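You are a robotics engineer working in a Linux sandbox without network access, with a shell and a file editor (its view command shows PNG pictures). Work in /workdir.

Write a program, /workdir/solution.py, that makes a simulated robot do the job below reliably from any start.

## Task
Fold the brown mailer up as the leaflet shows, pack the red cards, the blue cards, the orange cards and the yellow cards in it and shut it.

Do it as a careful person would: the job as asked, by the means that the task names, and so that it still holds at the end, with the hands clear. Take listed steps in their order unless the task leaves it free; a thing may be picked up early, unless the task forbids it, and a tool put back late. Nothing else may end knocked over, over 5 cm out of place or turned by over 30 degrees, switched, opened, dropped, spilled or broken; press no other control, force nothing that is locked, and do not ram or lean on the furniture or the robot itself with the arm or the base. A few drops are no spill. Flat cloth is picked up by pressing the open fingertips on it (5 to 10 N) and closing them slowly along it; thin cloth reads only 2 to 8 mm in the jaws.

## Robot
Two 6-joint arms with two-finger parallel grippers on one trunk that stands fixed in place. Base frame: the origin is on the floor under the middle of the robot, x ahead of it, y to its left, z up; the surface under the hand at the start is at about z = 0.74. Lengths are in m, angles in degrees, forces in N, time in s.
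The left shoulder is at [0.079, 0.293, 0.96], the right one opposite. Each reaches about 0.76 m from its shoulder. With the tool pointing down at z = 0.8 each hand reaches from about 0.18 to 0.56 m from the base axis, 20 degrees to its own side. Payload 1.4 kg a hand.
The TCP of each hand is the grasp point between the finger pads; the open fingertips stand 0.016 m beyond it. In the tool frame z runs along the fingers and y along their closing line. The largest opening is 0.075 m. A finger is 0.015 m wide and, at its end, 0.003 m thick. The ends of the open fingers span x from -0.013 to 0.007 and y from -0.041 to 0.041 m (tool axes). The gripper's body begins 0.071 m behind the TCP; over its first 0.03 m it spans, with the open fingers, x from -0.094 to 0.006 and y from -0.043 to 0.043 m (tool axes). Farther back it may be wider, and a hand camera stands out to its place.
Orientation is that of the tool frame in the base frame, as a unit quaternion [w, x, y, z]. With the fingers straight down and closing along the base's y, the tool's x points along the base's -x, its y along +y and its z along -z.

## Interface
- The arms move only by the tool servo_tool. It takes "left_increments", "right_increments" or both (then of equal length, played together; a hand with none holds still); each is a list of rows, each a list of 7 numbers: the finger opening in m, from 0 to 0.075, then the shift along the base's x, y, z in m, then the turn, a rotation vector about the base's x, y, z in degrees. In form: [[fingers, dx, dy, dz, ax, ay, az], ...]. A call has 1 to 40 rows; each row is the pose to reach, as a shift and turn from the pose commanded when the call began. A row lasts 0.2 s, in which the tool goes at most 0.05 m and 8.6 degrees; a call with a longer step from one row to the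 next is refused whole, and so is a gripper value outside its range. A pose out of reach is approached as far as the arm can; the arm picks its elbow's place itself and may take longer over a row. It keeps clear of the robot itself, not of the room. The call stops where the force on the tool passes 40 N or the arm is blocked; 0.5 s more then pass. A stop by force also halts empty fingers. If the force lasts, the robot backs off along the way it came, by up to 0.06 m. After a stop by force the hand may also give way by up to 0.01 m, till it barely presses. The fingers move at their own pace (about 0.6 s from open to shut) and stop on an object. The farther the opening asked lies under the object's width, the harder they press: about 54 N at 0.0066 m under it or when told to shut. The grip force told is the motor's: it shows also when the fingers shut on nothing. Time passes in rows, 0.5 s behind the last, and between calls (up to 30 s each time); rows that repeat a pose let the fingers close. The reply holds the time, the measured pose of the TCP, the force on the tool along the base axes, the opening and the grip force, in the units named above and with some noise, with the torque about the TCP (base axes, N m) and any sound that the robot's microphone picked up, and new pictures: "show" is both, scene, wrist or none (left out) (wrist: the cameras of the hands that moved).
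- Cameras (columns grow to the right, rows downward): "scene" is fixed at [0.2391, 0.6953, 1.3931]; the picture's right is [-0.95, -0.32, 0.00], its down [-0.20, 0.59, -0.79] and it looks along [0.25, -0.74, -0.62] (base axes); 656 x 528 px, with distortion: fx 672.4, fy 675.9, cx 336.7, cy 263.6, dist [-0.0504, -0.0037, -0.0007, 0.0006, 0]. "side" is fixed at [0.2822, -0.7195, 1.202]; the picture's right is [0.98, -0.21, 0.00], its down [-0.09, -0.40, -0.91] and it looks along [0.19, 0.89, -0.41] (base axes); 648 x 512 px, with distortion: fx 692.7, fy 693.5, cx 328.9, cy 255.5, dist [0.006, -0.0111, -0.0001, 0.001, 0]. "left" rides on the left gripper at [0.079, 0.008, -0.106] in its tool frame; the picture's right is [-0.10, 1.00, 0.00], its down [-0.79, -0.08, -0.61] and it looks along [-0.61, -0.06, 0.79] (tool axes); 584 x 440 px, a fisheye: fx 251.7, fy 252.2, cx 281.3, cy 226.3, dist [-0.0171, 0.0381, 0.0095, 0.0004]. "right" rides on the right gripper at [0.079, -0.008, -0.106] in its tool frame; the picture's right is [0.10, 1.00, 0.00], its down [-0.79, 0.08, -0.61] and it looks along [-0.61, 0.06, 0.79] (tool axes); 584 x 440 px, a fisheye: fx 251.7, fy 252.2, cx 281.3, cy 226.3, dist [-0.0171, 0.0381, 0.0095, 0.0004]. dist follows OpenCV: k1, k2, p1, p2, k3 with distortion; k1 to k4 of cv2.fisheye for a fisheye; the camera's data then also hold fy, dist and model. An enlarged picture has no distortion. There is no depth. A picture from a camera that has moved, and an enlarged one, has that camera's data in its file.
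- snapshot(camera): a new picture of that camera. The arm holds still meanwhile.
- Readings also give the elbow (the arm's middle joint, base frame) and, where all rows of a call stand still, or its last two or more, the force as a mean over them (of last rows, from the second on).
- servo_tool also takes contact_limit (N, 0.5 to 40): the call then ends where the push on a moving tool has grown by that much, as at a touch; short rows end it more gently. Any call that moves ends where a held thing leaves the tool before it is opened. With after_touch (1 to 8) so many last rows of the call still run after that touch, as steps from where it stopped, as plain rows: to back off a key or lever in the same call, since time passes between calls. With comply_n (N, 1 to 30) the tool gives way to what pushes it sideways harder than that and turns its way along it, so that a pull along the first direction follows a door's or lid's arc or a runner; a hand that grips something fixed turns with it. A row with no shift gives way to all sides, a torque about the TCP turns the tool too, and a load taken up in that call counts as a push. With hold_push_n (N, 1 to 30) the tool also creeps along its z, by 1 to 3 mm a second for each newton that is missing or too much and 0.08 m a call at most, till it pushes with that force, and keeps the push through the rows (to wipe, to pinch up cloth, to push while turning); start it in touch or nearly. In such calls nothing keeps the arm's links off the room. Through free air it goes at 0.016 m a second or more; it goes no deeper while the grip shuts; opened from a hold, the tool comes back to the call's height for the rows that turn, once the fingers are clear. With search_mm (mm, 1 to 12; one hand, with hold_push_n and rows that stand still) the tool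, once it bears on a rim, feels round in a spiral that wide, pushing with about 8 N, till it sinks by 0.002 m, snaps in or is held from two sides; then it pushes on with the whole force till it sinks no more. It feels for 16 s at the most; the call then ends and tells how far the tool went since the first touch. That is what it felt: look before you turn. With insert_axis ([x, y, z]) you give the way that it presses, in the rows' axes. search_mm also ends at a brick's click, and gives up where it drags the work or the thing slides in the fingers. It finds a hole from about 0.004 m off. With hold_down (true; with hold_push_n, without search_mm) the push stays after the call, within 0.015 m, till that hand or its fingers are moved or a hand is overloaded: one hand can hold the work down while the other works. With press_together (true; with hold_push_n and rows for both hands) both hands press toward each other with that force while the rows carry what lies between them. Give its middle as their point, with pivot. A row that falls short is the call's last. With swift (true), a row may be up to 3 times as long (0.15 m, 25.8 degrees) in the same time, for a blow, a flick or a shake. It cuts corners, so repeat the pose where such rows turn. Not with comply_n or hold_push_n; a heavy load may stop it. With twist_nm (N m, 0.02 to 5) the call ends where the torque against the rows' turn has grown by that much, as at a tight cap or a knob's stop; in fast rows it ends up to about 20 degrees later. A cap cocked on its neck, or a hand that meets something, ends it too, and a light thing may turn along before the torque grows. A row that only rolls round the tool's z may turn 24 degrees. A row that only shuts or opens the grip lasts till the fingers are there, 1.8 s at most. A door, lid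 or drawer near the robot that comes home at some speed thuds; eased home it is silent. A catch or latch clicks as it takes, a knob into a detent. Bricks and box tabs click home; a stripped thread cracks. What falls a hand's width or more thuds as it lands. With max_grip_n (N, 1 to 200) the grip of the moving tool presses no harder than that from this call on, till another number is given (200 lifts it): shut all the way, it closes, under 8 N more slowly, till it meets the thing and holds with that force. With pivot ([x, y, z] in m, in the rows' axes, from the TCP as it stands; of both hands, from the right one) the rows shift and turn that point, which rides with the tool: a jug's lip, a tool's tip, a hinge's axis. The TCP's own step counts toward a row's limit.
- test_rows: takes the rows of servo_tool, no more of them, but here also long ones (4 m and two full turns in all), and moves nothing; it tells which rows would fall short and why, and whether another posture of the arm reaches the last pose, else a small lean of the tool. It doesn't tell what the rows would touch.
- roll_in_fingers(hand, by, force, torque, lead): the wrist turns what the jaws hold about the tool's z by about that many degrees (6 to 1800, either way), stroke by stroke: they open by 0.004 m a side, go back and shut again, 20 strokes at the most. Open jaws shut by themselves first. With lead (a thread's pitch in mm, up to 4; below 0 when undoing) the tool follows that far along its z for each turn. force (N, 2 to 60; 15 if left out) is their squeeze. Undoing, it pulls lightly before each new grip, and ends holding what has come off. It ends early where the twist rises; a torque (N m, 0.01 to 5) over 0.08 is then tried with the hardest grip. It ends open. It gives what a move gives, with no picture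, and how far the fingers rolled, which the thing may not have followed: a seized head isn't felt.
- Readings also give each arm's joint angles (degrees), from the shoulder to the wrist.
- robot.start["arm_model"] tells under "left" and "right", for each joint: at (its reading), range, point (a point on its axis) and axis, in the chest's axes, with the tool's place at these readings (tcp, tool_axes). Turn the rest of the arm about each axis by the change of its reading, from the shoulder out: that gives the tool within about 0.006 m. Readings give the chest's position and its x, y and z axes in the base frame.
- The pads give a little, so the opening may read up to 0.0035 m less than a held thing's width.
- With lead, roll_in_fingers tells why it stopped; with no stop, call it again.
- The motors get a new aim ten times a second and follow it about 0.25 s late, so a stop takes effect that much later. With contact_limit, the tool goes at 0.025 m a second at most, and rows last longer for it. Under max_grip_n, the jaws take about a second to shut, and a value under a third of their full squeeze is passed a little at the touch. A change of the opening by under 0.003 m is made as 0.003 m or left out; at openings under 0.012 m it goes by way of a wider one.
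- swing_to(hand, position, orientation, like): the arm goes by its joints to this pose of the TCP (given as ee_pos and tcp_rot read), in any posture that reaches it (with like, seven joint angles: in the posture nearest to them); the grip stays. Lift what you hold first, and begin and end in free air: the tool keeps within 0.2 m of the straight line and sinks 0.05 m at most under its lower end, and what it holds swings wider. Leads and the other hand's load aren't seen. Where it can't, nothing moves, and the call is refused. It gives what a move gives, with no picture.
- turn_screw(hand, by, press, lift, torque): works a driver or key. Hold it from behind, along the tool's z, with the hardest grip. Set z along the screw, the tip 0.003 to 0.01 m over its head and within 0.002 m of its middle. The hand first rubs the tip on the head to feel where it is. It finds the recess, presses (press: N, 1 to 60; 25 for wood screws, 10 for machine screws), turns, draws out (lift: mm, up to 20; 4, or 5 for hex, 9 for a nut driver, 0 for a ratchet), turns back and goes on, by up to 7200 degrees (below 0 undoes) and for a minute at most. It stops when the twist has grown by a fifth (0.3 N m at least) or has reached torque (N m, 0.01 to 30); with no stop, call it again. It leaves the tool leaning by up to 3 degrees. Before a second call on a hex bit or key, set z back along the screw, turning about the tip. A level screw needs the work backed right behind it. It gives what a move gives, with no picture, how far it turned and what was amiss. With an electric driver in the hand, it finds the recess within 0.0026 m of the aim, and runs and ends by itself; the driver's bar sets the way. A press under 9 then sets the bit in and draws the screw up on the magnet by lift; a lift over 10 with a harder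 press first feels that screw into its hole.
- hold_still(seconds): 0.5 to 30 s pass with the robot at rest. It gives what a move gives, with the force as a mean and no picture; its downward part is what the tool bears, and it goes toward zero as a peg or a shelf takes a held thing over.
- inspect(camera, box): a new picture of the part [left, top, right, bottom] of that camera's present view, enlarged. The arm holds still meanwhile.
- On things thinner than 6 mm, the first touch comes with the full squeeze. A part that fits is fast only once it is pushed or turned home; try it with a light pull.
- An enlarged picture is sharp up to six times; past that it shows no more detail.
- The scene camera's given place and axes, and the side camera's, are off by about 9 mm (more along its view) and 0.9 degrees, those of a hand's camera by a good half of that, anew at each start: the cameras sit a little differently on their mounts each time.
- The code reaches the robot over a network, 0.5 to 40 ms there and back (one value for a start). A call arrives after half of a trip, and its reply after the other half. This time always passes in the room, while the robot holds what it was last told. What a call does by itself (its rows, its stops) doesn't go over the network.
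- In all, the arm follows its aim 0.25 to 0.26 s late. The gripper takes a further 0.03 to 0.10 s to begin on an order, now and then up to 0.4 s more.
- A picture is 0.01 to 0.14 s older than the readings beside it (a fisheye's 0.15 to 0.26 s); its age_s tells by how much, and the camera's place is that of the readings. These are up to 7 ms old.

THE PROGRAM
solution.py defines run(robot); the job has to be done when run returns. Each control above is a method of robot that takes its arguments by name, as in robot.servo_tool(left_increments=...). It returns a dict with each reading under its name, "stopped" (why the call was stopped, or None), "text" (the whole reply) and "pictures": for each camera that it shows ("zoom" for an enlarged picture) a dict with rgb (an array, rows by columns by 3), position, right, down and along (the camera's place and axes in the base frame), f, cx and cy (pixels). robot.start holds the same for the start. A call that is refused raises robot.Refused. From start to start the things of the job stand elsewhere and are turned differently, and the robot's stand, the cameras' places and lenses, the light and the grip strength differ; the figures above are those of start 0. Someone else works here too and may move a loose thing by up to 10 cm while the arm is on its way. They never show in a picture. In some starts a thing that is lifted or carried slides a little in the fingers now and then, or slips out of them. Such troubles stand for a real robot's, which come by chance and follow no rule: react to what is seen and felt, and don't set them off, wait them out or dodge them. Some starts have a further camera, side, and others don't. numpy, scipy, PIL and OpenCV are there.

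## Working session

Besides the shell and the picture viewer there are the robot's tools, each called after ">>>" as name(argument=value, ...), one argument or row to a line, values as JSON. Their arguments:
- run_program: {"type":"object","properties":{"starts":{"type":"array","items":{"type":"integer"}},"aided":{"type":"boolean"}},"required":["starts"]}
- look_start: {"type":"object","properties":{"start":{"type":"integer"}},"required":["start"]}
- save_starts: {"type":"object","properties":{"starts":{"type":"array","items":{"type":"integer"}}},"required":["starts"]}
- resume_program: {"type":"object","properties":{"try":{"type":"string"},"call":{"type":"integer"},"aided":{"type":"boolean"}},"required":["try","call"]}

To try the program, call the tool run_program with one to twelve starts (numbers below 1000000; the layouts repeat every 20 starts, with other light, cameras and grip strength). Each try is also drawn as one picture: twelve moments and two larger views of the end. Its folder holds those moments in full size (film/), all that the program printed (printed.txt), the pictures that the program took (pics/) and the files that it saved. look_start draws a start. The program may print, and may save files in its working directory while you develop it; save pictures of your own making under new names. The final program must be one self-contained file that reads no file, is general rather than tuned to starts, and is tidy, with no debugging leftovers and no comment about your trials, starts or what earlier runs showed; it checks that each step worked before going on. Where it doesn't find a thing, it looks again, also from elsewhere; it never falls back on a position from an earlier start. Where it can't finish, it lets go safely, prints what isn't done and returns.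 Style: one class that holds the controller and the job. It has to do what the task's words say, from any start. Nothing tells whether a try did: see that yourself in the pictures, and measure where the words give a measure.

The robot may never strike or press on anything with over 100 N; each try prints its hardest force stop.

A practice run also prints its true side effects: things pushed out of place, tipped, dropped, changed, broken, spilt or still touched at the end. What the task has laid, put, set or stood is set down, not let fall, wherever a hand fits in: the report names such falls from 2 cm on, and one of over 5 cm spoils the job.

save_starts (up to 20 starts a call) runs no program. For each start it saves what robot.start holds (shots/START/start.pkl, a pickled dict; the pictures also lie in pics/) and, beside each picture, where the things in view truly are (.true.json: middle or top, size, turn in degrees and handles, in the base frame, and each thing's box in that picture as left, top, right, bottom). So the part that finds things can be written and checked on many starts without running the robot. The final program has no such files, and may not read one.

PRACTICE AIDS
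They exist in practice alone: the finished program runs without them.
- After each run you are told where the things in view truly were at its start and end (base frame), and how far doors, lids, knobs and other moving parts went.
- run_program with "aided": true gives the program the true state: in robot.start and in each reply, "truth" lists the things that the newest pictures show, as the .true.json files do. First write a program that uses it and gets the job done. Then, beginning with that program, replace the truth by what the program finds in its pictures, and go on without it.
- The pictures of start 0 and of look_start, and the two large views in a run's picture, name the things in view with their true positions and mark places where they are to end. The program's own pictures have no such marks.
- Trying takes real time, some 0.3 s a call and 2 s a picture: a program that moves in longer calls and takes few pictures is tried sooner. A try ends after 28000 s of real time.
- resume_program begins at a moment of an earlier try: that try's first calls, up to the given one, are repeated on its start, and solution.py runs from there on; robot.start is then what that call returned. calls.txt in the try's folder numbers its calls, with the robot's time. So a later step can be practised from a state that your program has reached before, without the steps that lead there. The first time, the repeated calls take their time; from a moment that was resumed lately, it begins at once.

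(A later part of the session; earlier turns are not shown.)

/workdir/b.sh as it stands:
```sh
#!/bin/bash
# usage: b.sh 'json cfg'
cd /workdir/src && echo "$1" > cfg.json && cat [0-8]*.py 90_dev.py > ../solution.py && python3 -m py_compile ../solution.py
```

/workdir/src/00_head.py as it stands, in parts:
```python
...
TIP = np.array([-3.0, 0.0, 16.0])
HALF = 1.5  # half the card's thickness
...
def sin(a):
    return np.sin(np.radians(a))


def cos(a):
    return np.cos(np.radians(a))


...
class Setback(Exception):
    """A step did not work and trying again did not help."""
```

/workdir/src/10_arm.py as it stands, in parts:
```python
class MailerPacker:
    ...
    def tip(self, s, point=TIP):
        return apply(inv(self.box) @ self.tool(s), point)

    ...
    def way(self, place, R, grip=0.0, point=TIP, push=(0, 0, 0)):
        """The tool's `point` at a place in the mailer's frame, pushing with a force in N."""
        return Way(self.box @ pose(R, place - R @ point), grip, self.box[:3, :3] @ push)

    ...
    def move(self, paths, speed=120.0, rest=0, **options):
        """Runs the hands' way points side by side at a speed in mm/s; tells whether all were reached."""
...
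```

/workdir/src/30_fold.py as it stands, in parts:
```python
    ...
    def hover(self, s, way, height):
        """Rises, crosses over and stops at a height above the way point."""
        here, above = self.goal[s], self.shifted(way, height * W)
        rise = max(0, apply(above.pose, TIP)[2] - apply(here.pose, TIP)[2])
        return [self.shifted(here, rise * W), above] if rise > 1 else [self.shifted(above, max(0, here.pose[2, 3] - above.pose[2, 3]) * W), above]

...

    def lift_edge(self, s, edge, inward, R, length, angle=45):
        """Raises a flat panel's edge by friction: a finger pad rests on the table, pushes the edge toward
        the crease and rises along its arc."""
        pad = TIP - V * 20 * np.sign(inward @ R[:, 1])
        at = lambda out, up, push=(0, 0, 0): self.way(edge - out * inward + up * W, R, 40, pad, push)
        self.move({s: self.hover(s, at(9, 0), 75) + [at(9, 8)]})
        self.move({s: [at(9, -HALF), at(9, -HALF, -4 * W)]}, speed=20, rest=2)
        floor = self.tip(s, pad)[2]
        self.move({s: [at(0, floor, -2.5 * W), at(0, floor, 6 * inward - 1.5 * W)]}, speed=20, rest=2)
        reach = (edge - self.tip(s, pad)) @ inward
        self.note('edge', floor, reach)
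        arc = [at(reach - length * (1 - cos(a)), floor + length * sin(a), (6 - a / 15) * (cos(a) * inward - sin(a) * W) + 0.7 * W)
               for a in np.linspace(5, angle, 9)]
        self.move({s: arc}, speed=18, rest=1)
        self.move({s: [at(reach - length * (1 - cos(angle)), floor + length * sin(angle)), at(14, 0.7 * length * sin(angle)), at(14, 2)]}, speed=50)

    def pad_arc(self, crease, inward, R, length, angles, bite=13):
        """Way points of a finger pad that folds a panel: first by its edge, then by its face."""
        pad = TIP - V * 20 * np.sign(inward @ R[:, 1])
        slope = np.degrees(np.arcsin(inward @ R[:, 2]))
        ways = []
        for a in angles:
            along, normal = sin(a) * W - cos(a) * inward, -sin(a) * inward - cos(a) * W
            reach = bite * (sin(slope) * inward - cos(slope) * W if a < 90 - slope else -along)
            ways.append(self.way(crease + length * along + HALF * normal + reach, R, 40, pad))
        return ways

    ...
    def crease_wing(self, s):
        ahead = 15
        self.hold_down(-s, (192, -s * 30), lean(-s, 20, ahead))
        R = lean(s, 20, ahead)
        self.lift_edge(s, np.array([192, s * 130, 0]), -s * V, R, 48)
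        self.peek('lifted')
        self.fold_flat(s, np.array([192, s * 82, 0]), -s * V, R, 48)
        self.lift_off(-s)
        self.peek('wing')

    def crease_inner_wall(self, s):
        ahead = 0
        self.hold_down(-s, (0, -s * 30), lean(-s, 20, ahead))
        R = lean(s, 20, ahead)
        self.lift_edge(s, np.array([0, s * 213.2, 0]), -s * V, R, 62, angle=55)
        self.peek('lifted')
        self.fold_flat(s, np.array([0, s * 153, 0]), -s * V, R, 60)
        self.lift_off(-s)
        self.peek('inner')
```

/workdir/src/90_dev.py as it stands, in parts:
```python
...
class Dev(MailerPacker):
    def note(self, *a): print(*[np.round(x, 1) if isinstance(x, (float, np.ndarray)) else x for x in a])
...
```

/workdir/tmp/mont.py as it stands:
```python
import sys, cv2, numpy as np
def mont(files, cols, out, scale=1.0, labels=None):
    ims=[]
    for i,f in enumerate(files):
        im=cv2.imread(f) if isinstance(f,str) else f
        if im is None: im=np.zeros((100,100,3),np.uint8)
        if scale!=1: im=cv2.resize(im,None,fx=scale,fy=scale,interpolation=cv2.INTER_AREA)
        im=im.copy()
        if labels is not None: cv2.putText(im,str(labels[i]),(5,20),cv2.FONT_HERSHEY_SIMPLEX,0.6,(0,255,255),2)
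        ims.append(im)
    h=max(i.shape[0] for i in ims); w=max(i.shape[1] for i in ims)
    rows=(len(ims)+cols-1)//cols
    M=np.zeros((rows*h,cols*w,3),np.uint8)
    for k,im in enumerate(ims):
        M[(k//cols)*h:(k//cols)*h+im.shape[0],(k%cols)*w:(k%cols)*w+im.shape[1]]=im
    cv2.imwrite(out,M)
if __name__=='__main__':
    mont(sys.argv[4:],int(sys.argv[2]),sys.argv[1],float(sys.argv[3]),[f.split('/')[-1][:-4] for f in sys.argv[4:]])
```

View /workdir/start0/pics/000_scene.png

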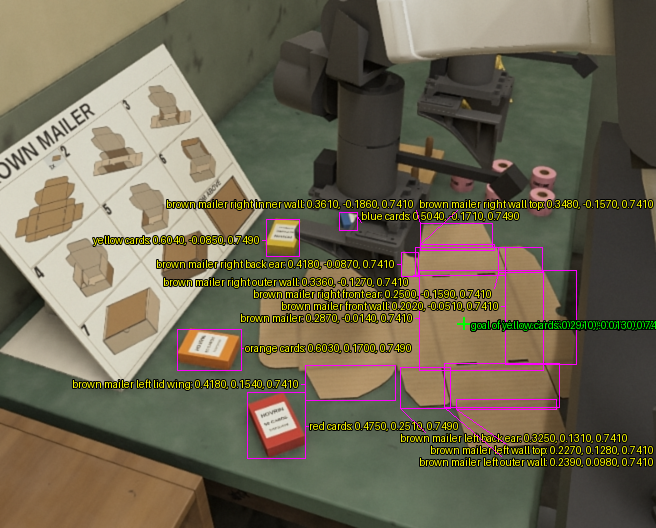

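```bash
cd /workdir; ls runs/018_start14 runs/018_start14/pics | head -50; cat runs/018_start14/printed.txt | tail -30; cat dev/base.py dev/model.py | head -220
```

```text
runs/018_start14:
calls.txt
film
film.png
pics
printed.txt
solution.py

runs/018_start14/pics:
000_left.json
000_left.png
000_right.json
000_right.png
000_scene.json
000_scene.png
000_side.json
000_side.png
019_zoom.json
019_zoom.png
041_zoom.json
041_zoom.png
063_zoom.json
063_zoom.png
086_zoom.json
086_zoom.png
108_zoom.json
108_zoom.png
129_zoom.json
129_zoom.png
149_zoom.json
149_zoom.png
170_zoom.json
170_zoom.png
-1 0 20 0 6 1 floor -1.7 reach -3.3 2/-0.4 7/-0.0 11/1.0 14/1.2 19/1.6 23/2.5 26/2.9 39/-5.6 45/-6.4 {}
-1 88 10 0 6 1 floor -3.3 reach -4.5 3/-0.2 4/0.1 9/0.2 14/0.5 17/1.0 21/1.3 27/1.3 30/1.4 36/1.7 {'right back ear': 35.7}
-1 -88 20 0 6 0 floor -0.3 reach -4.3 4/-0.7 9/-0.7 15/-0.4 20/-0.5 26/-0.2 31/-0.4 40/0.2 46/0.2 52/0.3 {'right front ear': 51.3}
-1 192 10 15 6 0 floor -3.1 reach -4.8 6/-0.6 8/-0.5 12/-0.5 14/-0.4 17/-0.4 21/-0.2 91/-18.0 98/-9.9 100/-4.0 {'right lid wing': 5.8, 'right back ear': 12.6}
1 0 10 0 6 0 floor -3.1 reach -1.1 4/-0.2 9/0.1 14/0.8 19/1.4 24/1.5 29/1.8 34/2.6 40/3.5 47/1.2 {'left inner wall': 15.0, 'left wall top': 31.9, 'left outer wall': 0.9, 'right front ear': 22.5, 'right back ear': 12.6}
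1 88 20 0 9 1 floor -4.6 reach -2.4 2/-0.6 3/-0.6 6/-0.2 8/-0.1 13/0.1 17/0.4 19/0.6 25/0.8 48/-16.2 {'left back ear': 6.3, 'right back ear': 12.6, 'left wall top': 10.9, 'right lid wing': 5.8}
1 -88 10 0 9 0 floor -2.1 reach -4.7 4/-1.7 10/-1.2 16/-1.0 21/-0.9 27/-1.1 34/-0.6 46/-0.4 55/-0.4 90/1.2 {'left front ear': 55.7, 'right front ear': 22.5, 'left wall top': 10.9}
1 192 10 15 9 1 floor -3.3 reach -5.4 1/-1.1 3/-0.7 1/-0.4 8/0.2 7/0.3 9/0.4 10/0.4 12/0.8 16/1.2 {'left lid wing': 13.8, 'right lid wing': 5.8, 'left back ear': 6.3, 'right back ear': 12.6, 'left wall top': 10.9}
import numpy as np, cv2, pickle, time
from scipy.spatial.transform import Rotation as Ro
np.set_printoptions(precision=4,suppress=True,linewidth=160)
def unit(v):
    v=np.asarray(v,float); return v/np.linalg.norm(v)
def rot(v):
    return cv2.Rodrigues(np.asarray(v,float))[0]
def rvec(R):
    return Ro.from_matrix(R).as_rotvec()
def pose(R,p):
    T=np.eye(4); T[:3,:3]=R; T[:3,3]=p; return T
def inv(T):
    return pose(T[:3,:3].T,-T[:3,:3].T@T[:3,3])
def about(axis,point,ang):
    R=rot(np.asarray(axis,float)*ang); point=np.asarray(point,float); return pose(R,point-R@point)
def app(T,P):
    return np.asarray(P,float)@T[:3,:3].T+T[:3,3]
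def frame(z,x):
    z=unit(z); x=np.asarray(x,float); x=unit(x-z*(x@z)); return np.stack([x,np.cross(z,x),z],1)
def read_pose(r,h):
    q=r[h+'_tcp_rot']; return pose(Ro.from_quat([q[1],q[2],q[3],q[0]]).as_matrix(),r[h+'_ee_pos'])
J=[0,1,3,4,5,6]
class Kin:
    def __init__(s,start,h):
        m=start['arm_model'][h]; C=pose(np.array(start['chest axes']).T,start['chest position'])
        s.at=np.radians(np.array(m['at'])[J]); s.lim=np.radians(np.array(m['range'])[J])
        s.pt=app(C,np.array(m['point'])[J]); s.ax=np.array([unit(a) for a in np.array(m['axis'])[J]])@C[:3,:3].T
        s.T0=C@pose(Ro.from_matrix(np.array(m['tool_axes']).T).as_matrix(),m['tcp'])
    def chain(s,q):
        T=np.eye(4); P=[];A=[];Ts=[]
        for i in range(6):
            P.append(app(T,s.pt[i])); A.append(T[:3,:3]@s.ax[i])
            T=T@about(s.ax[i],s.pt[i],q[i]-s.at[i]); Ts.append(T)
        return T@s.T0,np.array(P),np.array(A),Ts
    def fk(s,q): return s.chain(q)[0]
    def jac(s,q):
        T,P,A,_=s.chain(q); return T,np.vstack([np.cross(A,T[:3,3]-P).T,A.T])
    def ik(s,T,q):
        q=np.array(q,float)
        for it in range(60):
            F,Jm=s.jac(q); e=np.r_[T[:3,3]-F[:3,3],rvec(T[:3,:3]@F[:3,:3].T)]
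            if np.abs(e).max()<1e-5: break
            d=np.linalg.solve(Jm.T@Jm+1e-5*np.eye(6),Jm.T@e); d*=min(1,0.4/np.abs(d).max()); q+=d
        return q,np.abs(e).max()<1e-3
    def margin(s,q): return np.degrees(np.minimum(q-s.lim[:,0],s.lim[:,1]-q))
def joints(r,h): return np.radians(np.array(r[h+'_joint angles'])[J])
def cam_pose(p): return pose(Ro.from_matrix(np.stack([p['right'],p['down'],p['along']],1)).as_matrix(),p['position'])
def project(p,Pc):
    Pc=np.asarray(Pc,float); x,y,z=Pc[...,0],Pc[...,1],Pc[...,2]
    mod=p.get('model'); d=p.get('dist')
    if mod=='fisheye':
        r=np.hypot(x,y)+1e-12; t=np.arctan2(r,z); t2=t*t
        k=t*(1+t2*(d[0]+t2*(d[1]+t2*(d[2]+t2*d[3]))))/r; a,b=x*k,y*k
    else:
        z=np.maximum(z,1e-4); a,b=x/z,y/z
        if mod is not None:
            r2=np.minimum(a*a+b*b,1.5); k=1+r2*(d[0]+r2*(d[1]+r2*d[4]))
            a,b=a*k+2*d[2]*a*b+d[3]*(r2+2*a*a),b*k+d[2]*(r2+2*b*b)+2*d[3]*a*b
    return np.stack([p['cx']+p['f']*a,p['cy']+p.get('fy',p['f'])*b],-1)
def rays(p,uv):
    uv=np.asarray(uv,float); a=(uv[...,0]-p['cx'])/p['f']; b=(uv[...,1]-p['cy'])/p.get('fy',p['f'])
    mod=p.get('model'); d=p.get('dist')
    if mod=='fisheye':
        r=np.hypot(a,b)+1e-12; t=r.copy()
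        for _ in range(12):
            t2=t*t; t=t-(t*(1+t2*(d[0]+t2*(d[1]+t2*(d[2]+t2*d[3]))))-r)/(1+t2*(3*d[0]+t2*(5*d[1]+t2*(7*d[2]+9*t2*d[3]))))
        return np.stack([a/r*np.sin(t),b/r*np.sin(t),np.cos(t)],-1)
    x,y=a,b
    if mod is not None:
        for _ in range(6):
            r2=x*x+y*y; k=1+r2*(d[0]+r2*(d[1]+r2*d[4]))
            x,y=(a-2*d[2]*x*y-d[3]*(r2+2*x*x))/k,(b-d[2]*(r2+2*y*y)-2*d[3]*x*y)/k
    v=np.stack([x,y,np.ones_like(x)],-1); return v/np.linalg.norm(v,axis=-1,keepdims=True)
HANDS=('left','right')
class Ctl:
    def __init__(s,robot):
        s.robot=robot; s.r=robot.start
        s.kin={h:Kin(robot.start,h) for h in HANDS} if 'arm_model' in robot.start else None
        s.cmd={h:read_pose(s.r,h) for h in HANDS}; s.grip={h:s.r[h+'_grip_width'] for h in HANDS}; s.log=[]
    def T(s,h): return read_pose(s.r,h)
    def q(s,h): return joints(s.r,h)
    def rows(s,h,way,grip,step,turn):
        out=[]; A=s.cmd[h]
        for B in way:
            dv=rvec(B[:3,:3]@A[:3,:3].T); dp=B[:3,3]-A[:3,3]
            n=max(1,int(np.ceil(max(np.linalg.norm(dp)/step,np.degrees(np.linalg.norm(dv))/turn)-1e-6)))
            for i in range(1,n+1): out.append(pose(rot(dv*i/n)@A[:3,:3],A[:3,3]+dp*i/n))
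            A=B
        return out
    def play(s,paths,grip=None,**kw):
        n=max(len(p) for p in paths.values()); grip=grip or {}
        for k in range(0,n,40):
            args={}
            for h,p in paths.items():
                p=(p+[p[-1]]*(n-len(p)))[k:k+40]; C=s.cmd[h]; g=grip.get(h,s.grip[h]); s.grip[h]=g
                args[h+'_increments']=[[g]+list(map(float,T[:3,3]-C[:3,3]))+list(map(float,np.degrees(rvec(T[:3,:3]@C[:3,:3].T)))) for T in p]
                s.cmd[h]=p[-1]
            s.r=s.robot.servo_tool(**args,**kw)
            odd=[l for l in s.r['text'].split('\n') if not l.startswith(('t:','left_','right_','chest','left joints allow','right joints allow'))]
            if odd: print('NOTE',odd)
            if s.r['stopped'] or any('short' in l for l in odd):
                for h in paths: s.cmd[h]=s.T(h)
                return False
        return True
    def move(s,h,way,grip=None,step=0.03,turn=7,rest=0,**kw):
        if isinstance(way,np.ndarray): way=[way]
        p=s.rows(h,way,grip,step,turn); p+= [p[-1]]*rest
        return s.play({h:p},None if grip is None else {h:grip},**kw)
    def snap(s,cam,tag=None):
        r=s.robot.snapshot(camera=cam); p=r['pictures'][cam]
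        s.log.append(dict(cam=cam,tag=tag,pic=p,r={k:v for k,v in s.r.items() if k not in('pictures','text')},truth=r.get('truth'),cmd=dict(s.cmd))); return p
    def save(s):
        pickle.dump(dict(start=s.robot.start,log=s.log),open('log.pkl','wb'))
    def mailer_truth(s,r=None):
        for t in (r or s.robot.start)['truth']:
            if t['name']=='brown mailer':
                return pose(rot([0,0,np.radians(t['yaw']+90)]),[t['centre'][0],t['centre'][1],0.7415])
TH=0.0015
def _mirror(P): return [(u,-v) for u,v in P]
def make_panels():
    P={}
    def add(name,parent,axis,point,poly): P[name]=dict(parent=parent,axis=axis and np.array(axis,float),point=point and np.array(point,float)/1000,poly=np.array(poly,float)/1000)
    add('base',None,None,None,[(-64,-93.3),(64,-93.3),(64,93.3),(-64,93.3)])
    notch=[(-121.7+11*np.cos(a),11*np.sin(a)) for a in np.radians(np.linspace(90,-90,7))]
    add('front','base',(0,1,0),(-64,0,0),[(-64,-90),(-64,90),(-121.7,90)]+notch+[(-121.7,-90)])
    add('back','base',(0,-1,0),(64,0,0),[(64,-90),(122.3,-90),(122.3,90),(64,90)])
    add('lid','back',(0,-1,0),(122.3,0,0),[(122.3,-82),(246.6,-82),(246.6,82),(122.3,82)])
    arc=[(278+20*np.cos(a),57+20*np.sin(a)) for a in np.radians(np.linspace(0,90,5))]
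    add('flap','lid',(0,-1,0),(246.6,0,0),[(246.6,-77)]+_mirror(arc)[::-1]+arc+[(246.6,77)])
    for n,s in (('L',1),('R',-1)):
        m=(lambda p:p) if s>0 else (lambda p:_mirror(p)[::-1])
        ear=[(67.3,90),(120,90),(117,126),(104,148.7),(71,148.7),(67.3,145)]
        add('bear'+n,'back',(s,0,0),(0,s*90,0),m(ear))
        add('fear'+n,'front',(s,0,0),(0,s*90,0),m([(-u,v) for u,v in ear][::-1]))
        add('outer'+n,'base',(s,0,0),(0,s*93.3,0),m([(-65.5,93.3),(65.5,93.3),(65.5,151.3),(-65.5,151.3)]))
        add('top'+n,'outer'+n,(s,0,0),(0,s*151.3,0),m([(-61.5,151.3),(61.5,151.3),(61.2,158.1),(-61.2,158.1)]))
        tab=[(46,213.2),(43.5,216.6),(24,216.6),(21.5,213.2)]
        add('inner'+n,'top'+n,(s,0,0),(0,s*158.1,0),m([(-61.2,158.1),(61.2,158.1),(58.5,213.2)]+tab+[(-u,v) for u,v in tab][::-1]+[(-58.5,213.2)]))
        add('wing'+n,'lid',(s,0,0),(0,s*82,0),m([(124,82),(240,82),(224,130),(177,130),(160,122.3),(143,111),(131,98)]))
    return P
PANELS=make_panels()
SLOTS=[np.array([(a*20.5,b*83.7),(a*47,b*83.7),(a*47,b*88.3),(a*20.5,b*88.3)])/1000 for a in (1,-1) for b in (1,-1)]
def panel_poses(ang):
    T={}
    for n,p in PANELS.items():
        T[n]=np.eye(4) if p['parent'] is None else T[p['parent']]@about(p['axis'],p['point'],np.radians(ang.get(n,0)))
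    return T
def inside(poly,pts):
    x,y=pts[:,0,None],pts[:,1,None]; a=poly; b=np.roll(poly,-1,0)
    c=((a[:,1]>y)!=(b[:,1]>y))&(x<(b[:,0]-a[:,0])*(y-a[:,1])/(b[:,1]-a[:,1]+1e-12)+a[:,0])
    return c.sum(1)%2==1
def flat_mask(pts):
    m=np.zeros(len(pts),bool)
    for p in PANELS.values(): m|=inside(p['poly'],pts)
    for s in SLOTS: m&=~inside(s,pts)
    return m
def flat_edges(step=0.004):
    P=[];N=[];ID=[]
    for k,poly in [(n,p['poly']) for n,p in PANELS.items()]+[('slot%d'%i,s) for i,s in enumerate(SLOTS)]:
        for j,(a,b) in enumerate(zip(poly,np.roll(poly,-1,0))):
            L=np.linalg.norm(b-a); n=max(1,int(L/step)); t=(np.arange(n)+0.5)/n; pts=a+t[:,None]*(b-a); nn=np.array([b[1]-a[1],a[0]-b[0]])/L
            for s in (1,-1):
                ok=(np.abs(pts[:,1])<0.214)&flat_mask(pts-s*nn*0.001)&~flat_mask(pts+s*nn*0.001)&~flat_mask(pts+s*nn*0.004)
                P+=list(pts[ok]);N+=[s*nn]*ok.sum();ID+=[(k,j)]*ok.sum()
    return np.c_[P,np.full(len(P),TH)],np.c_[N,np.zeros(len(N))],ID
FLAT=flat_edges()
def sample(img,uv):
    sh=uv.shape[:-1]; m=uv.reshape(-1,1,2).astype(np.float32)
    out=[cv2.remap(img,m[i:i+30000,:,0],m[i:i+30000,:,1],cv2.INTER_LINEAR,borderMode=cv2.BORDER_CONSTANT,borderValue=0) for i in range(0,len(m),30000)]
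    return np.concatenate(out).reshape(sh+img.shape[2:])
def cardness(rgb):
    f=cv2.GaussianBlur(rgb.astype(np.float32),(0,0),0.7); R,G,B=f[...,0],f[...,1],f[...,2]
    a=(R-G)/(R+G+8); b=(G-B)/(G+B+8)
    return (a>0.045)&(a<0.19)&(b>0.06)&(b<0.33)&(R>45)
def coarse_flat(p,C,z=0.743,guess=None):
    S=0.004; xs=np.arange(0.0,0.9,S); ys=np.arange(-0.55,0.55,S)
    X,Y=np.meshgrid(xs,ys,indexing='ij'); Pc=app(inv(C),np.stack([X,Y,np.full_like(X,z)],-1)); uv=project(p,Pc)
    f=p['rgb'].astype(np.float32); green=(f[...,1]>f[...,0]*1.02)&(f[...,1]>f[...,2]*0.95)&(f[...,1]>30)
    m=sample(cardness(p['rgb']).astype(np.float32)-green.astype(np.float32),uv)*(Pc[...,2]>0.01)
    best=None; n=85; g=np.arange(-n,n+1)*S; GX,GY=np.meshgrid(g,g,indexing='ij')
    base=flat_mask(np.c_[GX.ravel(),GY.ravel()]).reshape(GX.shape).astype(np.uint8)
    t0=(2*base.astype(np.float32)-1)*(cv2.distanceTransform(1-base,cv2.DIST_L2,3)<7)*np.where(cv2.distanceTransform(base,cv2.DIST_L2,3)<7,1,0.4)
    mp=cv2.copyMakeBorder(m,n,n,n,n,cv2.BORDER_CONSTANT,value=0)
    for yaw in np.arange(-45,46,3) if guess is None else guess+np.arange(-12,13,2):
        t=cv2.warpAffine(t0.astype(np.float32),cv2.getRotationMatrix2D((n,n),float(yaw),1),t0.shape)
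        s=cv2.matchTemplate(mp,t,cv2.TM_CCORR); i,j=np.unravel_index(s.argmax(),s.shape)
        if best is None or s[i,j]>best[0]: best=(s[i,j],pose(rot([0,0,np.radians(yaw)]),[xs[i],ys[j],z-TH]))
    return best
def fit_flat(p,X,reach=(20,14,10,7,5,4,3,3),dbg=None):
    P,N,ID=FLAT; f=cv2.GaussianBlur(p['rgb'].astype(np.float32),(0,0),0.8); R=f[...,0]; card=cardness(p['rgb']).astype(np.float32)
    h,w=R.shape
    for rc in reach:
        Pc=app(X,P); uv=project(p,Pc); tv=project(p,app(X,P+np.cross(N,[0,0,1])*1e-4))-uv; nv=project(p,app(X,P+N*1e-4))-uv
        n=np.c_[tv[:,1],-tv[:,0]]; n/=np.linalg.norm(n,axis=1,keepdims=True)+1e-12; n*=np.sign((n*nv).sum(1))[:,None]
        s=np.arange(-rc-4,rc+4.01,0.5); L=uv[:,None]+s[None,:,None]*n[:,None]
        v=sample(R,L); cd=sample(card,L)
        g=(v[:,6:-10]-v[:,10:-6])/(v[:,2:-14]+10)*(cd[:,2:-14]>0.5)*(v[:,12:-4]<0.85*v[:,2:-14]); ss=s[8:-8]
        k=(np.minimum(g,0.25)*(g>=np.roll(g,1,1))*(g>=np.roll(g,-1,1))*(1-0.4*np.abs(ss)/rc)).argmax(1); i=np.arange(len(k)); k=np.clip(k,1,len(ss)-2)
        a,b,c=g[i,k-1],g[i,k],g[i,k+1]; d=ss[k]+0.5*np.clip(0.5*(a-c)/(a-2*b+c-1e-9),-1,1)
        ok=(b>0.1)&(Pc[:,2]>0)&(uv[:,0]>5)&(uv[:,0]<w-5)&(uv[:,1]>5)&(uv[:,1]<h-5)
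        if p.get('model')=='fisheye': ok&=np.hypot(uv[:,0]-p['cx'],uv[:,1]-p['cy'])<285
        if ok.sum()<30: return X,0,None
        tgt=uv+n*d[:,None]
        for it in range(4):
            Pc=app(X,P[ok]); u0=project(p,Pc); r=((tgt[ok]-u0)*n[ok]).sum(1)
            Jm=np.stack([((project(p,Pc+(np.cross(e[3:],Pc)+e[:3])*1e-5)-u0)*n[ok]).sum(1)/1e-5 for e in np.eye(6)],1)
            sg=max(0.5,rc/5); W=1/(1+(r/sg)**2)**(1 if rc>5 else 2)
            H=Jm.T@(Jm*W[:,None]); dx=np.linalg.solve(H+np.diag([1e4]*3+[1e3]*3),Jm.T@(W*r)); X=pose(rot(dx[3:]),dx[:3])@X
    good=np.abs(r)<0.8
    if dbg is not None: dbg.update(uv=uv,ok=ok,r=r,tgt=tgt,n=n,scale=np.abs((n*nv).sum(1))/1e-4)
    return X,int(good.sum()),H
```

```bash
cd /workdir; ls runs/002_start0/pics runs/003_start0/pics pics | head -60; cat dev/cal.py | head -80; cat dev/mock.py
```

```text
pics:

runs/002_start0/pics:
000_left.json
000_left.png
000_right.json
000_right.png
000_scene.json
000_scene.png
000_side.json
000_side.png
001_scene.json
001_scene.png
002_zoom.json
002_zoom.png
003_zoom.json
003_zoom.png
004_zoom.json
004_zoom.png
005_zoom.json
005_zoom.png
006_zoom.json
006_zoom.png
007_zoom.json
007_zoom.png
008_zoom.json
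008_zoom.png
009_zoom.json
009_zoom.png
010_zoom.json
010_zoom.png

runs/003_start0/pics:
000_left.json
000_left.png
000_right.json
000_right.png
000_scene.json
000_scene.png
000_side.json
000_side.png
001_left.json
001_left.png
001_right.json
001_right.png
001_scene.json
001_scene.png
002_zoom.json
002_zoom.png
003_zoom.json
003_zoom.png
004_zoom.json
004_zoom.png
005_zoom.json
005_zoom.png
006_left.json
006_left.png
006_scene.json
006_scene.png
010_left.json
from scipy.optimize import least_squares
def grav(k,q):
    T,P,A,Ts=k.chain(q)
    com=np.array([P[1],(P[1]+P[2])/2,(P[2]+P[3])/2,(P[3]+P[4])/2,(P[4]+P[5])/2,app(T,[-0.035,0,-0.10])]); m=np.array([0.2,1.47,0.98,0.47,0.40,0.75])*9.81
    out=np.zeros(6)
    for i in range(6):
        d=((com[i:]-P[i])*m[i:,None]).sum(0); out[i]=A[i][1]*d[0]-A[i][0]*d[1]
    return out
def se(x): return pose(rot(x[3:]),x[:3])
SAG=np.radians([0,0.04,0.14,0.5,0.5,0.5])
TIP=np.array([-0.003,0,0.016])
class Ctl2(Ctl):
    def setup(s,cal): s.cal=cal
    def true_q(s,h,q): return q+s.cal[h][:6]+(SAG+s.cal[h][6:12])*grav(s.kin[h],q)
    def true(s,h):
        q,_=s.kin[h].ik(s.T(h),s.q(h)); return s.kin[h].fk(s.true_q(h,q))
    def to_cmd(s,h,way):
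        k=s.kin[h]; q=s.q(h); out=[]
        for T in way:
            q,ok=k.ik(T,q); m=k.margin(q)
            qr=q-(s.true_q(h,q)-q); out.append(k.fk(qr))
        return out
    def go(s,h,way,**kw):
        if isinstance(way,np.ndarray): way=[way]
        return s.move(h,s.to_cmd(h,way),**kw)
    def tool(s,tip,z,x,pt=TIP):
        R=frame(z,x); return s.M@pose(R,np.array(tip)/1000-R@pt)
    def tip(s,h,pt=TIP): return app(inv(s.M)@s.true(h),pt)*1000
    def st(s,h,tag=''):
        print(tag,h[0],'tip',s.tip(h).round(1),'lag',((s.cmd[h][:3,3]-s.T(h)[:3,3])*1000).round(1),'F',s.r.get(h+'_mean force',s.r[h+'_wrist_force']),'t',s.r['t'])
    def truth(s,cams=('scene',),tag=''):
        A={}
        for c in cams:
            s.snap(c,tag)
            for t in s.log[-1]['truth'] or []:
                if 'now' in t: A[t['name'][13:]]=t['now']
                if t['name']=='brown mailer': A['pose']=(t['centre'],t['yaw'],t['tilt'])
        print(tag,'TRUTH',{k:v for k,v in A.items() if k=='pose' or abs(v)>0.5}); return A
    def zoom(s,cam,uvw,half,tag=''):
        p=s.robot.start['pictures'][cam] if cam in s.robot.start['pictures'] else s.snap(cam)
        P=app(inv(cam_pose(p))@s.M,np.array(uvw)/1000); u=project(p,P); r=half/1000*p['f']/P[2]; h,w=p['rgb'].shape[:2]
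        r=s.robot.inspect(camera=cam,box=[int(max(0,u[0]-r)),int(max(0,u[1]-r*0.8)),int(min(w,u[0]+r)),int(min(h,u[1]+r*0.8))])
        A={t['name'][13:]:t['now'] for t in r.get('truth',[]) if 'now' in t and abs(t['now'])>0.5}
        for t in r.get('truth',[]):
            if t['name']=='brown mailer': A['pose']=(t['centre'],t['yaw'],t['tilt'])
        print(tag,'Z',A); return A
def sd(a): return np.sin(np.radians(a))
def cd(a): return np.cos(np.radians(a))
def tipzoom(c,h,pt,half=45):
    p=c.robot.start['pictures'][h]; m=inv(read_pose(c.robot.start,h))@cam_pose(p); u=project(p,app(inv(m),pt))
    r=c.robot.inspect(camera=h,box=[int(u[0]-half),int(u[1]-half*0.75),int(u[0]+half),int(u[1]+half*0.75)])
    return {t['name'][13:]:t['now'] for t in r.get('truth',[]) if 'now' in t and abs(t['now'])>0.25}
import sys,io,contextlib
src=open('/workdir/solution.py').read(); G={'__name__':'sol'}; exec(src,G); globals().update({k:v for k,v in G.items() if k!='__name__'})
SP=np.array([(0,.09,0,-.118,.018),(0,.04,0,-.125,.007),(0,-.044,0,-.105,.028),(0,-.044,0,-.135,.028),(0,-.003,.038,-.085,.01),(0,-.003,-.038,-.085,.01),(0,-.078,.035,-.088,.01),(0,-.078,-.035,-.088,.01),(0,-.088,0,-.066,.01),(0,-.002,.02,-.06,.009),(0,-.002,-.02,-.06,.009),(0,-.003,0,.008,.007),(0,-.01,0,-.02,.013),(0,-.03,0,-.05,.02),(0,-.085,0,-.11,.013),
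 (1,0,0,-.03,.028),(2,.04,0,-.07,.028),(2,.07,0,-.07,.03),(2,.04,0,-.03,.028),(2,0,0,0,.036),(3,0,0,-.06,.03),(3,0,0,-.12,.03),(3,0,0,-.18,.03)])
def spheres(k,q,h,g=0):
    T,P,Ax,_=k.chain(q)
    if h=='right': Ax=Ax*np.array([1,1,1,1,-1,-1])[:,None]
    F=[T,pose(frame(-Ax[5],-Ax[4]),P[5]),pose(frame(np.cross(Ax[4],Ax[3]),Ax[4]),P[3]),pose(frame(P[3]-P[2],Ax[3]),P[3])]
    C=[app(F[int(s[0])],s[1:4]+np.array([0,(np.sign(s[2]) if i in (9,10) else 0)*g/2,0])) for i,s in enumerate(SP)]; return np.array(C)
def d_body(c):
    dx=c[:,0]-0.157; dz=np.maximum(0.79-c[:,2],c[:,2]-0.852); d=np.hypot(np.maximum(dx,0),np.maximum(dz,0))+np.minimum(np.maximum(dx,dz),0)-SP[:,4]; return d.min(),int(d.argmin())
def d_arms(a,b):
    d=np.linalg.norm(a[:,None]-b,axis=-1)-SP[:,4,None]-SP[:,4]; return d.min(),tuple(map(int,np.unravel_index(d.argmin(),d.shape)))
def d_table(c):
    d=c[:,2]-SP[:,4]-0.74; d[11:13]=1; return d.min(),int(d.argmin())
class Mock:
    class Refused(Exception): pass
    def __init__(s,start):
        s.start=start; s.k={h:Kin(start,h) for h in HANDS}; s.q={h:joints(start,h) for h in HANDS}; s.T={h:read_pose(start,h) for h in HANDS}; s.g={h:start[h+'_grip_width'] for h in HANDS}; s.t=0; s.n=0
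    def reply(s):
        r=dict(stopped=None,text='t: 0',t=round(s.t,1),pictures=dict(s.start['pictures'],zoom=s.start['pictures']['scene']),truth=[])
        for h in HANDS:
            T=s.T[h]; q=Ro.from_matrix(T[:3,:3]).as_quat(); r[h+'_ee_pos']=T[:3,3].tolist(); r[h+'_tcp_rot']=[q[3],*q[:3]]; r[h+'_wrist_force']=[0,0,0]; r[h+'_grip_width']=s.g[h]; r[h+'_finger_force']=0
            r[h+'_mean force']=[0,0,0]; r[h+'_joint angles']=list(np.insert(np.degrees(s.q[h]),2,0))
        return r
    def servo_tool(s,**kw):
        s.n+=1; R={h:kw[h+'_increments'] for h in HANDS if h+'_increments' in kw}; T0=dict(s.T); worst={}
        def note(k,v,x):
            if k not in worst or v<worst[k][0]: worst[k]=(round(float(v),3),x)
        for i in range(len(next(iter(R.values())))):
            s.t+=0.2
            for h,rows in R.items():
                r=rows[i]; s.g[h]=r[0]; s.T[h]=pose(rot(np.radians(r[4:]))@T0[h][:3,:3],T0[h][:3,3]+r[1:4]); s.q[h],ok=s.k[h].ik(s.T[h],s.q[h]); m=s.k[h].margin(s.q[h])
                if not ok or m.min()<4: note('ik '+h,m.min() if ok else -99,(i,'j%d'%(m.argmin()+1)))
            c={h:spheres(s.k[h],s.q[h],h,s.g[h]) for h in HANDS}
            for h in R:
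                for n,f in (('body',d_body),('table',d_table)):
                    d,j=f(c[h])
                    if d<0.004: note(n+' '+h,d,(i,j))
            d,j=d_arms(c['left'],c['right'])
            if d<0.004: note('arms',d,(i,j))
        s.t+=0.5
        if worst: print('!! call',s.n,worst,file=sys.stderr)
        return s.reply()
    def other(s,**kw): s.n+=1; return s.reply()
    snapshot=inspect=hold_still=test_rows=other
if __name__=='__main__':
    import os; os.chdir('/workdir/tmp')
    st=pickle.load(open('/workdir/dev/cal.pkl','rb'))[int(sys.argv[1])]['start']
    with contextlib.redirect_stdout(io.StringIO()) as o: G['run'](Mock(st))
    if len(sys.argv)>2: print(o.getvalue())
    print('dry run done')
```

```bash
cd /workdir; python3 tmp/mont.py tmp/m1.png 3 0.7 runs/002_start0/pics/00[2-9]_zoom.png runs/002_start0/pics/010_zoom.png; cat dev/a3.py
```

```text
exec(open('/workdir/dev/base.py').read()); exec(open('/workdir/dev/cal.py').read())
res=pickle.load(open('/workdir/tmp/a1.pkl','rb')); out={}
for s in res:
    D=pickle.load(open(f'/workdir/runs/004_start{s}/log.pkl','rb'))
    E={h:[e for e in res[s] if e['cam']==h] for h in HANDS}; K={h:Kin(D['start'],h) for h in HANDS}
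    for h in HANDS:
        qp=None
        for e in E[h]:
            e['q']=joints(e['r'],h); e['T']=read_pose(e['r'],h); e['q'],_=K[h].ik(e['T'],e['q']); e['g']=grav(K[h],e['q']); e['mount']=inv(e['T'])@e['C']
            e['dir']=np.zeros(6) if qp is None else np.tanh((e['q']-qp)/0.02); qp=e['q']
        E[h]=[e for e in E[h] if e['n']>170]
    def resid(x,full=False):
        out=[];M=E['left'][0]['M']@se([x[0],x[1],0,0,0,x[2]])
        for a,h in enumerate(HANDS):
            y=x[3+a*24:27+a*24]
            for e in E[h]:
                q=e['q']+y[:6]+(SAG+y[6:12])*e['g']+y[18:24]*e['dir']
                T=K[h].fk(q); C=T@e['mount']@se(y[12:18]); Ct=M@inv(e['X']); tip=inv(e['mount'])[:3,3]
                out.append(np.r_[(app(C,tip)-app(Ct,tip))*1000,np.degrees(rvec(C[:3,:3]@Ct[:3,:3].T))*3])
        if full: return np.array(out),M
        pr=np.r_[x[:3]/[0.0005,0.0005,0.005],np.concatenate([x[3+a*24:27+a*24]/np.r_[[0.05]*6,[0.001,0.002,0.003,0.005,0.005,0.005],[0.006]*3,[0.015]*3,[0.02]*6] for a in range(2)])]
        return np.r_[np.ravel(out),pr]
    x=least_squares(resid,np.zeros(51),loss='soft_l1',x_scale=0.01).x; o,M=resid(x,True)
    print(s,'rms',o.std(0).round(2))
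    for a in range(2):
        y=x[3+a*24:27+a*24]; print('   off',np.degrees(y[:6]).round(2),'c',np.degrees(y[6:12]+SAG).round(2),'mount',(y[12:15]*1000).round(1),np.degrees(y[15:18]).round(2),'dir',np.degrees(y[18:]).round(2))
    out[s]=dict(M=M,left=x[3:27],right=x[27:51],start={k:v for k,v in D['start'].items()})
pickle.dump(out,open('/workdir/dev/cal.pkl','wb'))
print(E['left'][0]['mount'],E['right'][0]['mount'])
```

View /workdir/tmp/m1.png

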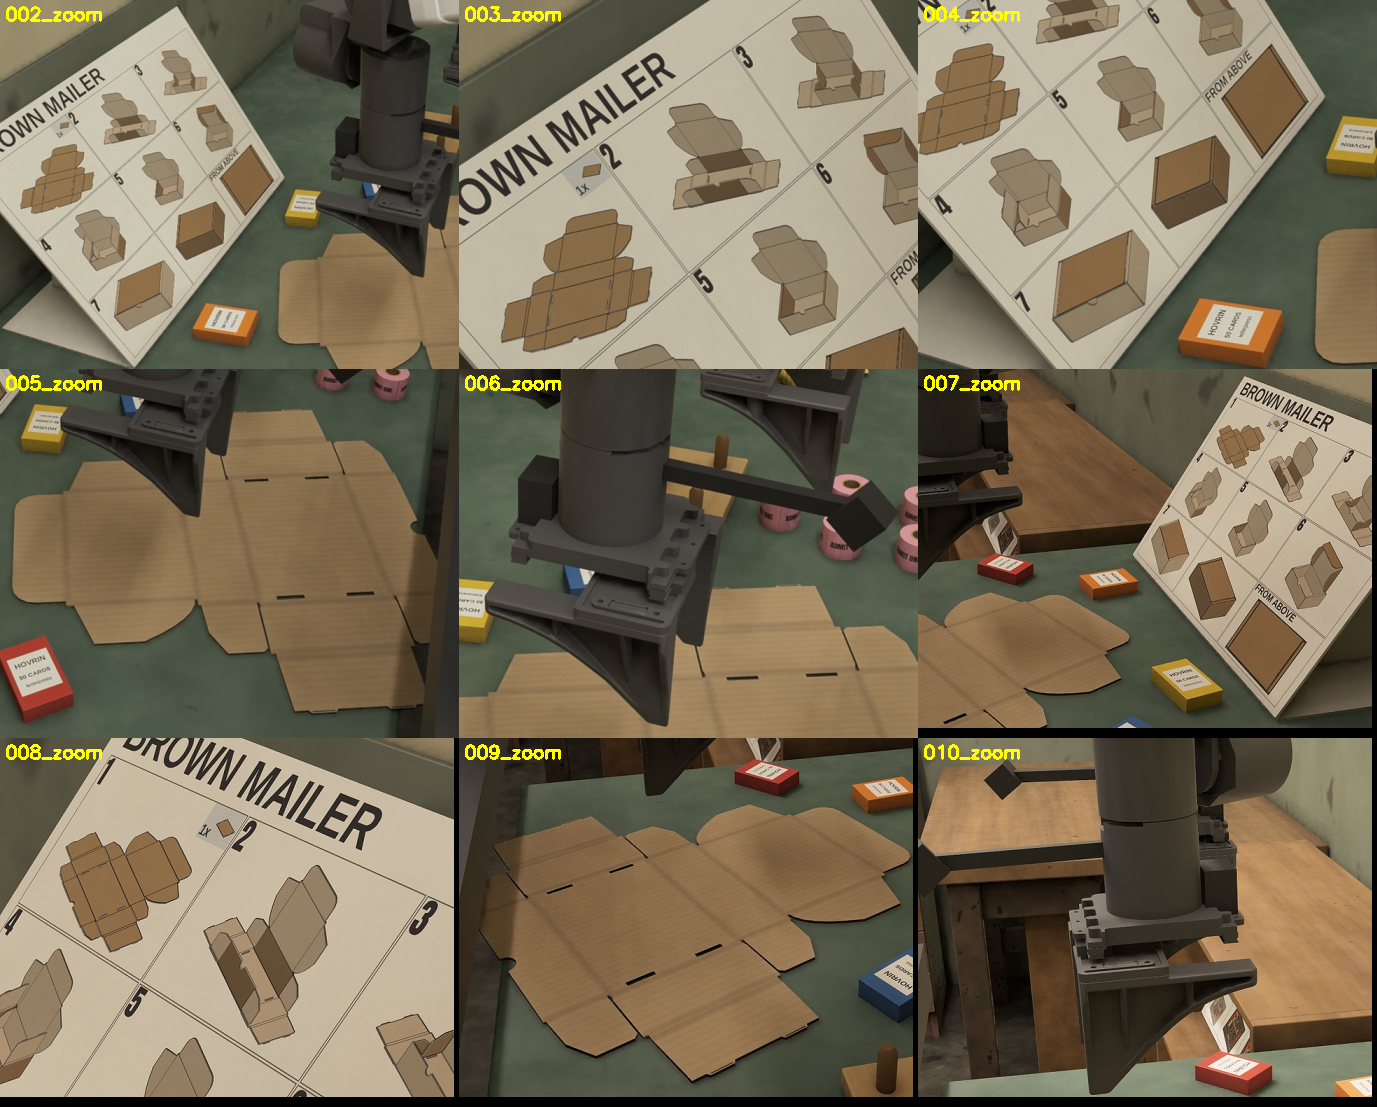

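```bash
cd /workdir; python3 - <<'E'
import re
p='src/30_fold.py'; s=open(p).read()
a=s.index("    def lift_edge"); b=s.index("    def pad_arc")
s=s[:a]+'''    def lift_edge(self, s, edge, inward, R, length, angle=45, force=7.0):
        """Raises a flat panel's edge by friction: a finger pad rests on the table, pushes the edge toward
        the crease and rises along its arc. Tells whether the edge stayed on the pad."""
        pad = TIP - V * 20 * np.sign(inward @ R[:, 1])
        at = lambda out, up, push=(0, 0, 0): self.way(edge - out * inward + up * W, R, 40, pad, push)
        self.move({s: [at(9, -HALF), at(9, -HALF, -4 * W)]}, speed=25, rest=2)
        floor = self.tip(s, pad)[2]
        self.move({s: [at(0, floor, -3 * W), at(0, floor, force * inward - 2 * W)]}, speed=25, rest=2)
        reach = (edge - self.tip(s, pad)) @ inward
        arc = [(reach - length * (1 - cos(a)), floor + length * sin(a)) for a in np.linspace(8, angle, 6)]
        self.move({s: [at(*p, (force - 0.5 * i) * inward + 0.7 * W) for i, p in enumerate(arc)]}, speed=45, rest=1)
        gone = self.tip(s, pad) - edge - floor * W
        radius = np.hypot(length - reach * 0 - gone @ inward - reach, gone[2])
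        self.note('edge', floor, reach, 'radius', radius - length, 'angle', np.degrees(np.arcsin(min(1, gone[2] / radius))))
        self.move({s: [at(*arc[-1]), at(14, 0.7 * arc[-1][1]), at(14, 4)]}, speed=60)
        return radius > length - 5

    def raise_panel(self, s, edge, inward, R, length, angle=45):
        pad = TIP - V * 20 * np.sign(inward @ R[:, 1])
        start = self.way(edge - 9 * inward + 8 * W, R, 40, pad)
        self.move({s: self.hover(s, start, 67) + [start]})
        for _ in range(4):
            if self.lift_edge(s, edge, inward, R, length, angle):
                return
        raise Setback('a panel could not be lifted off the table')

'''+s[b:]
s=s.replace("self.lift_edge(s, np.array([192","self.raise_panel(s, np.array([192").replace("self.lift_edge(s, np.array([0, s","self.raise_panel(s, np.array([0, s")
open(p,'w').write(s)
E
./b.sh '{"cal":14,"steps":["j.crease_wing(RIGHT)","j.crease_wing(LEFT)","@wings","j.crease_inner_wall(RIGHT)","j.crease_inner_wall(LEFT)","@inner"]}'
```

```text
(no output)
```

>>> run_program(
  starts=[14],
  aided=true,
)

```text
start 14: the program crashed; ended at 47 s after 19 calls; force stops 0; side effects: mailer lid is still touched; picture: runs/019_start14/film.png
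truly, at the start (base frame, m): brown mailer middle [0.387, -0.012, 0.741], turned -91.0 degrees; red cards middle [0.493, 0.213, 0.749], turned 0.0 degrees; brown mailer inside top [0.391, -0.012, 0.743], turned -91.0 degrees; blue cards middle [0.595, -0.2, 0.749], turned 2.0 degrees; orange cards middle [0.585, 0.191, 0.749], turned 10.0 degrees; yellow cards middle [0.673, -0.243, 0.749], turned -17.0 degrees; pink ticket roll middle [0.288, -0.433, 0.755], turned -65.0 degrees; pink ticket roll middle [0.36, -0.432, 0.755], turned -15.0 degrees; pink ticket roll middle [0.422, -0.388, 0.755], turned 10.0 degrees; pink ticket roll middle [0.284, -0.36, 0.755], turned -90.0 degrees; pink ticket roll middle [0.356, -0.358, 0.755], turned -40.0 degrees; peg stand middle [0.547, -0.39, 0.767], turned -90.0 degrees; brown mailer right inner wall middle [0.384, -0.198, 0.741], turned to 0.0 degrees (shut 90.0, open 0.0); brown mailer left inner wall middle [0.391, 0.175, 0.741], turned to 0.0 degrees (shut 90.0, open 0.0); brown mailer right wall top middle [0.385, -0.167, 0.741], turned to 0.0 degrees (shut 90.0, open 0.0); brown mailer left wall top middle [0.39, 0.143, 0.741], turned to 0.0 degrees (shut 90.0, open 0.0)
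truly, at the end (base frame, m): brown mailer middle [0.388, -0.01, 0.742], turned -91.0 degrees; red cards middle [0.493, 0.213, 0.749], turned 0.0 degrees; brown mailer inside top [0.392, -0.01, 0.743], turned -91.0 degrees; blue cards middle [0.595, -0.2, 0.749], turned 2.0 degrees; orange cards middle [0.585, 0.191, 0.749], turned 10.0 degrees; yellow cards middle [0.673, -0.243, 0.749], turned -17.0 degrees; brown mailer lid middle [0.572, -0.012, 0.741], turned to 0.0 degrees (shut 90.0, open 0.0); brown mailer right lid wing middle [0.573, -0.115, 0.742], turned to 0.0 degrees (shut 90.0, open 0.0); brown mailer left lid wing middle [0.575, 0.092, 0.742], turned to 0.1 degrees (shut 90.0, open 0.0); brown mailer back wall middle [0.481, -0.011, 0.742], turned to -0.0 degrees (shut 90.0, open 0.0); brown mailer tuck flap middle [0.66, -0.012, 0.742], turned to 0.0 degrees (shut 90.0, open 0.0); brown mailer right back ear middle [0.478, -0.129, 0.742], turned to 0.0 degrees (shut 90.0, open 0.0); brown mailer left back ear middle [0.481, 0.108, 0.742], turned to 0.0 degrees (shut 90.0, open 0.0); brown mailer right outer wall middle [0.387, -0.132, 0.742], turned to -0.0 degrees (shut 90.0, open 0.0); brown mailer right wall top middle [0.386, -0.165, 0.742], turned to -0.0 degrees (shut 90.0, open 0.0); brown mailer right inner wall middle [0.386, -0.196, 0.742], turned to -0.0 degrees (shut 90.0, open 0.0)
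truly, parts that move: brown mailer right inner wall turns from 90 (shut) to 0 (open) degrees: 0 at the start, 0 to 0 on the way, -0 at the end; brown mailer left inner wall turns from 90 (shut) to 0 (open) degrees: 0 at the start, 0 to 0 on the way, 0 at the end; brown mailer right wall top turns from 90 (shut) to 0 (open) degrees: 0 at the start, 0 to 0 on the way, -0 at the end; brown mailer left wall top turns from 90 (shut) to 0 (open) degrees: 0 at the start, 0 to 0 on the way, 0 at the end; brown mailer lid turns from 90 (shut) to 0 (open) degrees: -0 at the start, -0 to -0 on the way, 0 at the end; brown mailer left lid wing turns from 90 (shut) to 0 (open) degrees: 0 at the start, 0 to 0.1 on the way, 0.1 at the end; brown mailer back wall turns from 90 (shut) to 0 (open) degrees: -0 at the start, -0 to -0 on the way, -0 at the end; brown mailer tuck flap turns from 90 (shut) to 0 (open) degrees: -0 at the start, -0 to -0 on the way, 0 at the end
edge -2.5 -4.4 radius -5.3 angle 85.4
edge -2.6 -5.7 radius -5.7 angle 85.9
edge -2.6 -6.4 radius -7.5 angle 86.3
edge -2.6 -6.7 radius -6.0 angle 85.1
Traceback (most recent call last):
  File "solution.py", line 454, in run
    else: exec(step, dict(globals(), j=job))
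          ~~~~^^^^^^^^^^^^^^^^^^^^^^^^^^^^^^
  File "<string>", line 1, in <module>
  File "solution.py", line 370, in crease_wing
    self.raise_panel(s, np.array([192, s * 130, 0]), -s * V, R, 48)
    ~~~~~~~~~~~~~~~~^^^^^^^^^^^^^^^^^^^^^^^^^^^^^^^^^^^^^^^^^^^^^^^
  File "solution.py", line 345, in raise_panel
    raise Setback('a panel could not be lifted off the table')
<run_path>.Setback: a panel could not be lifted off the table
```

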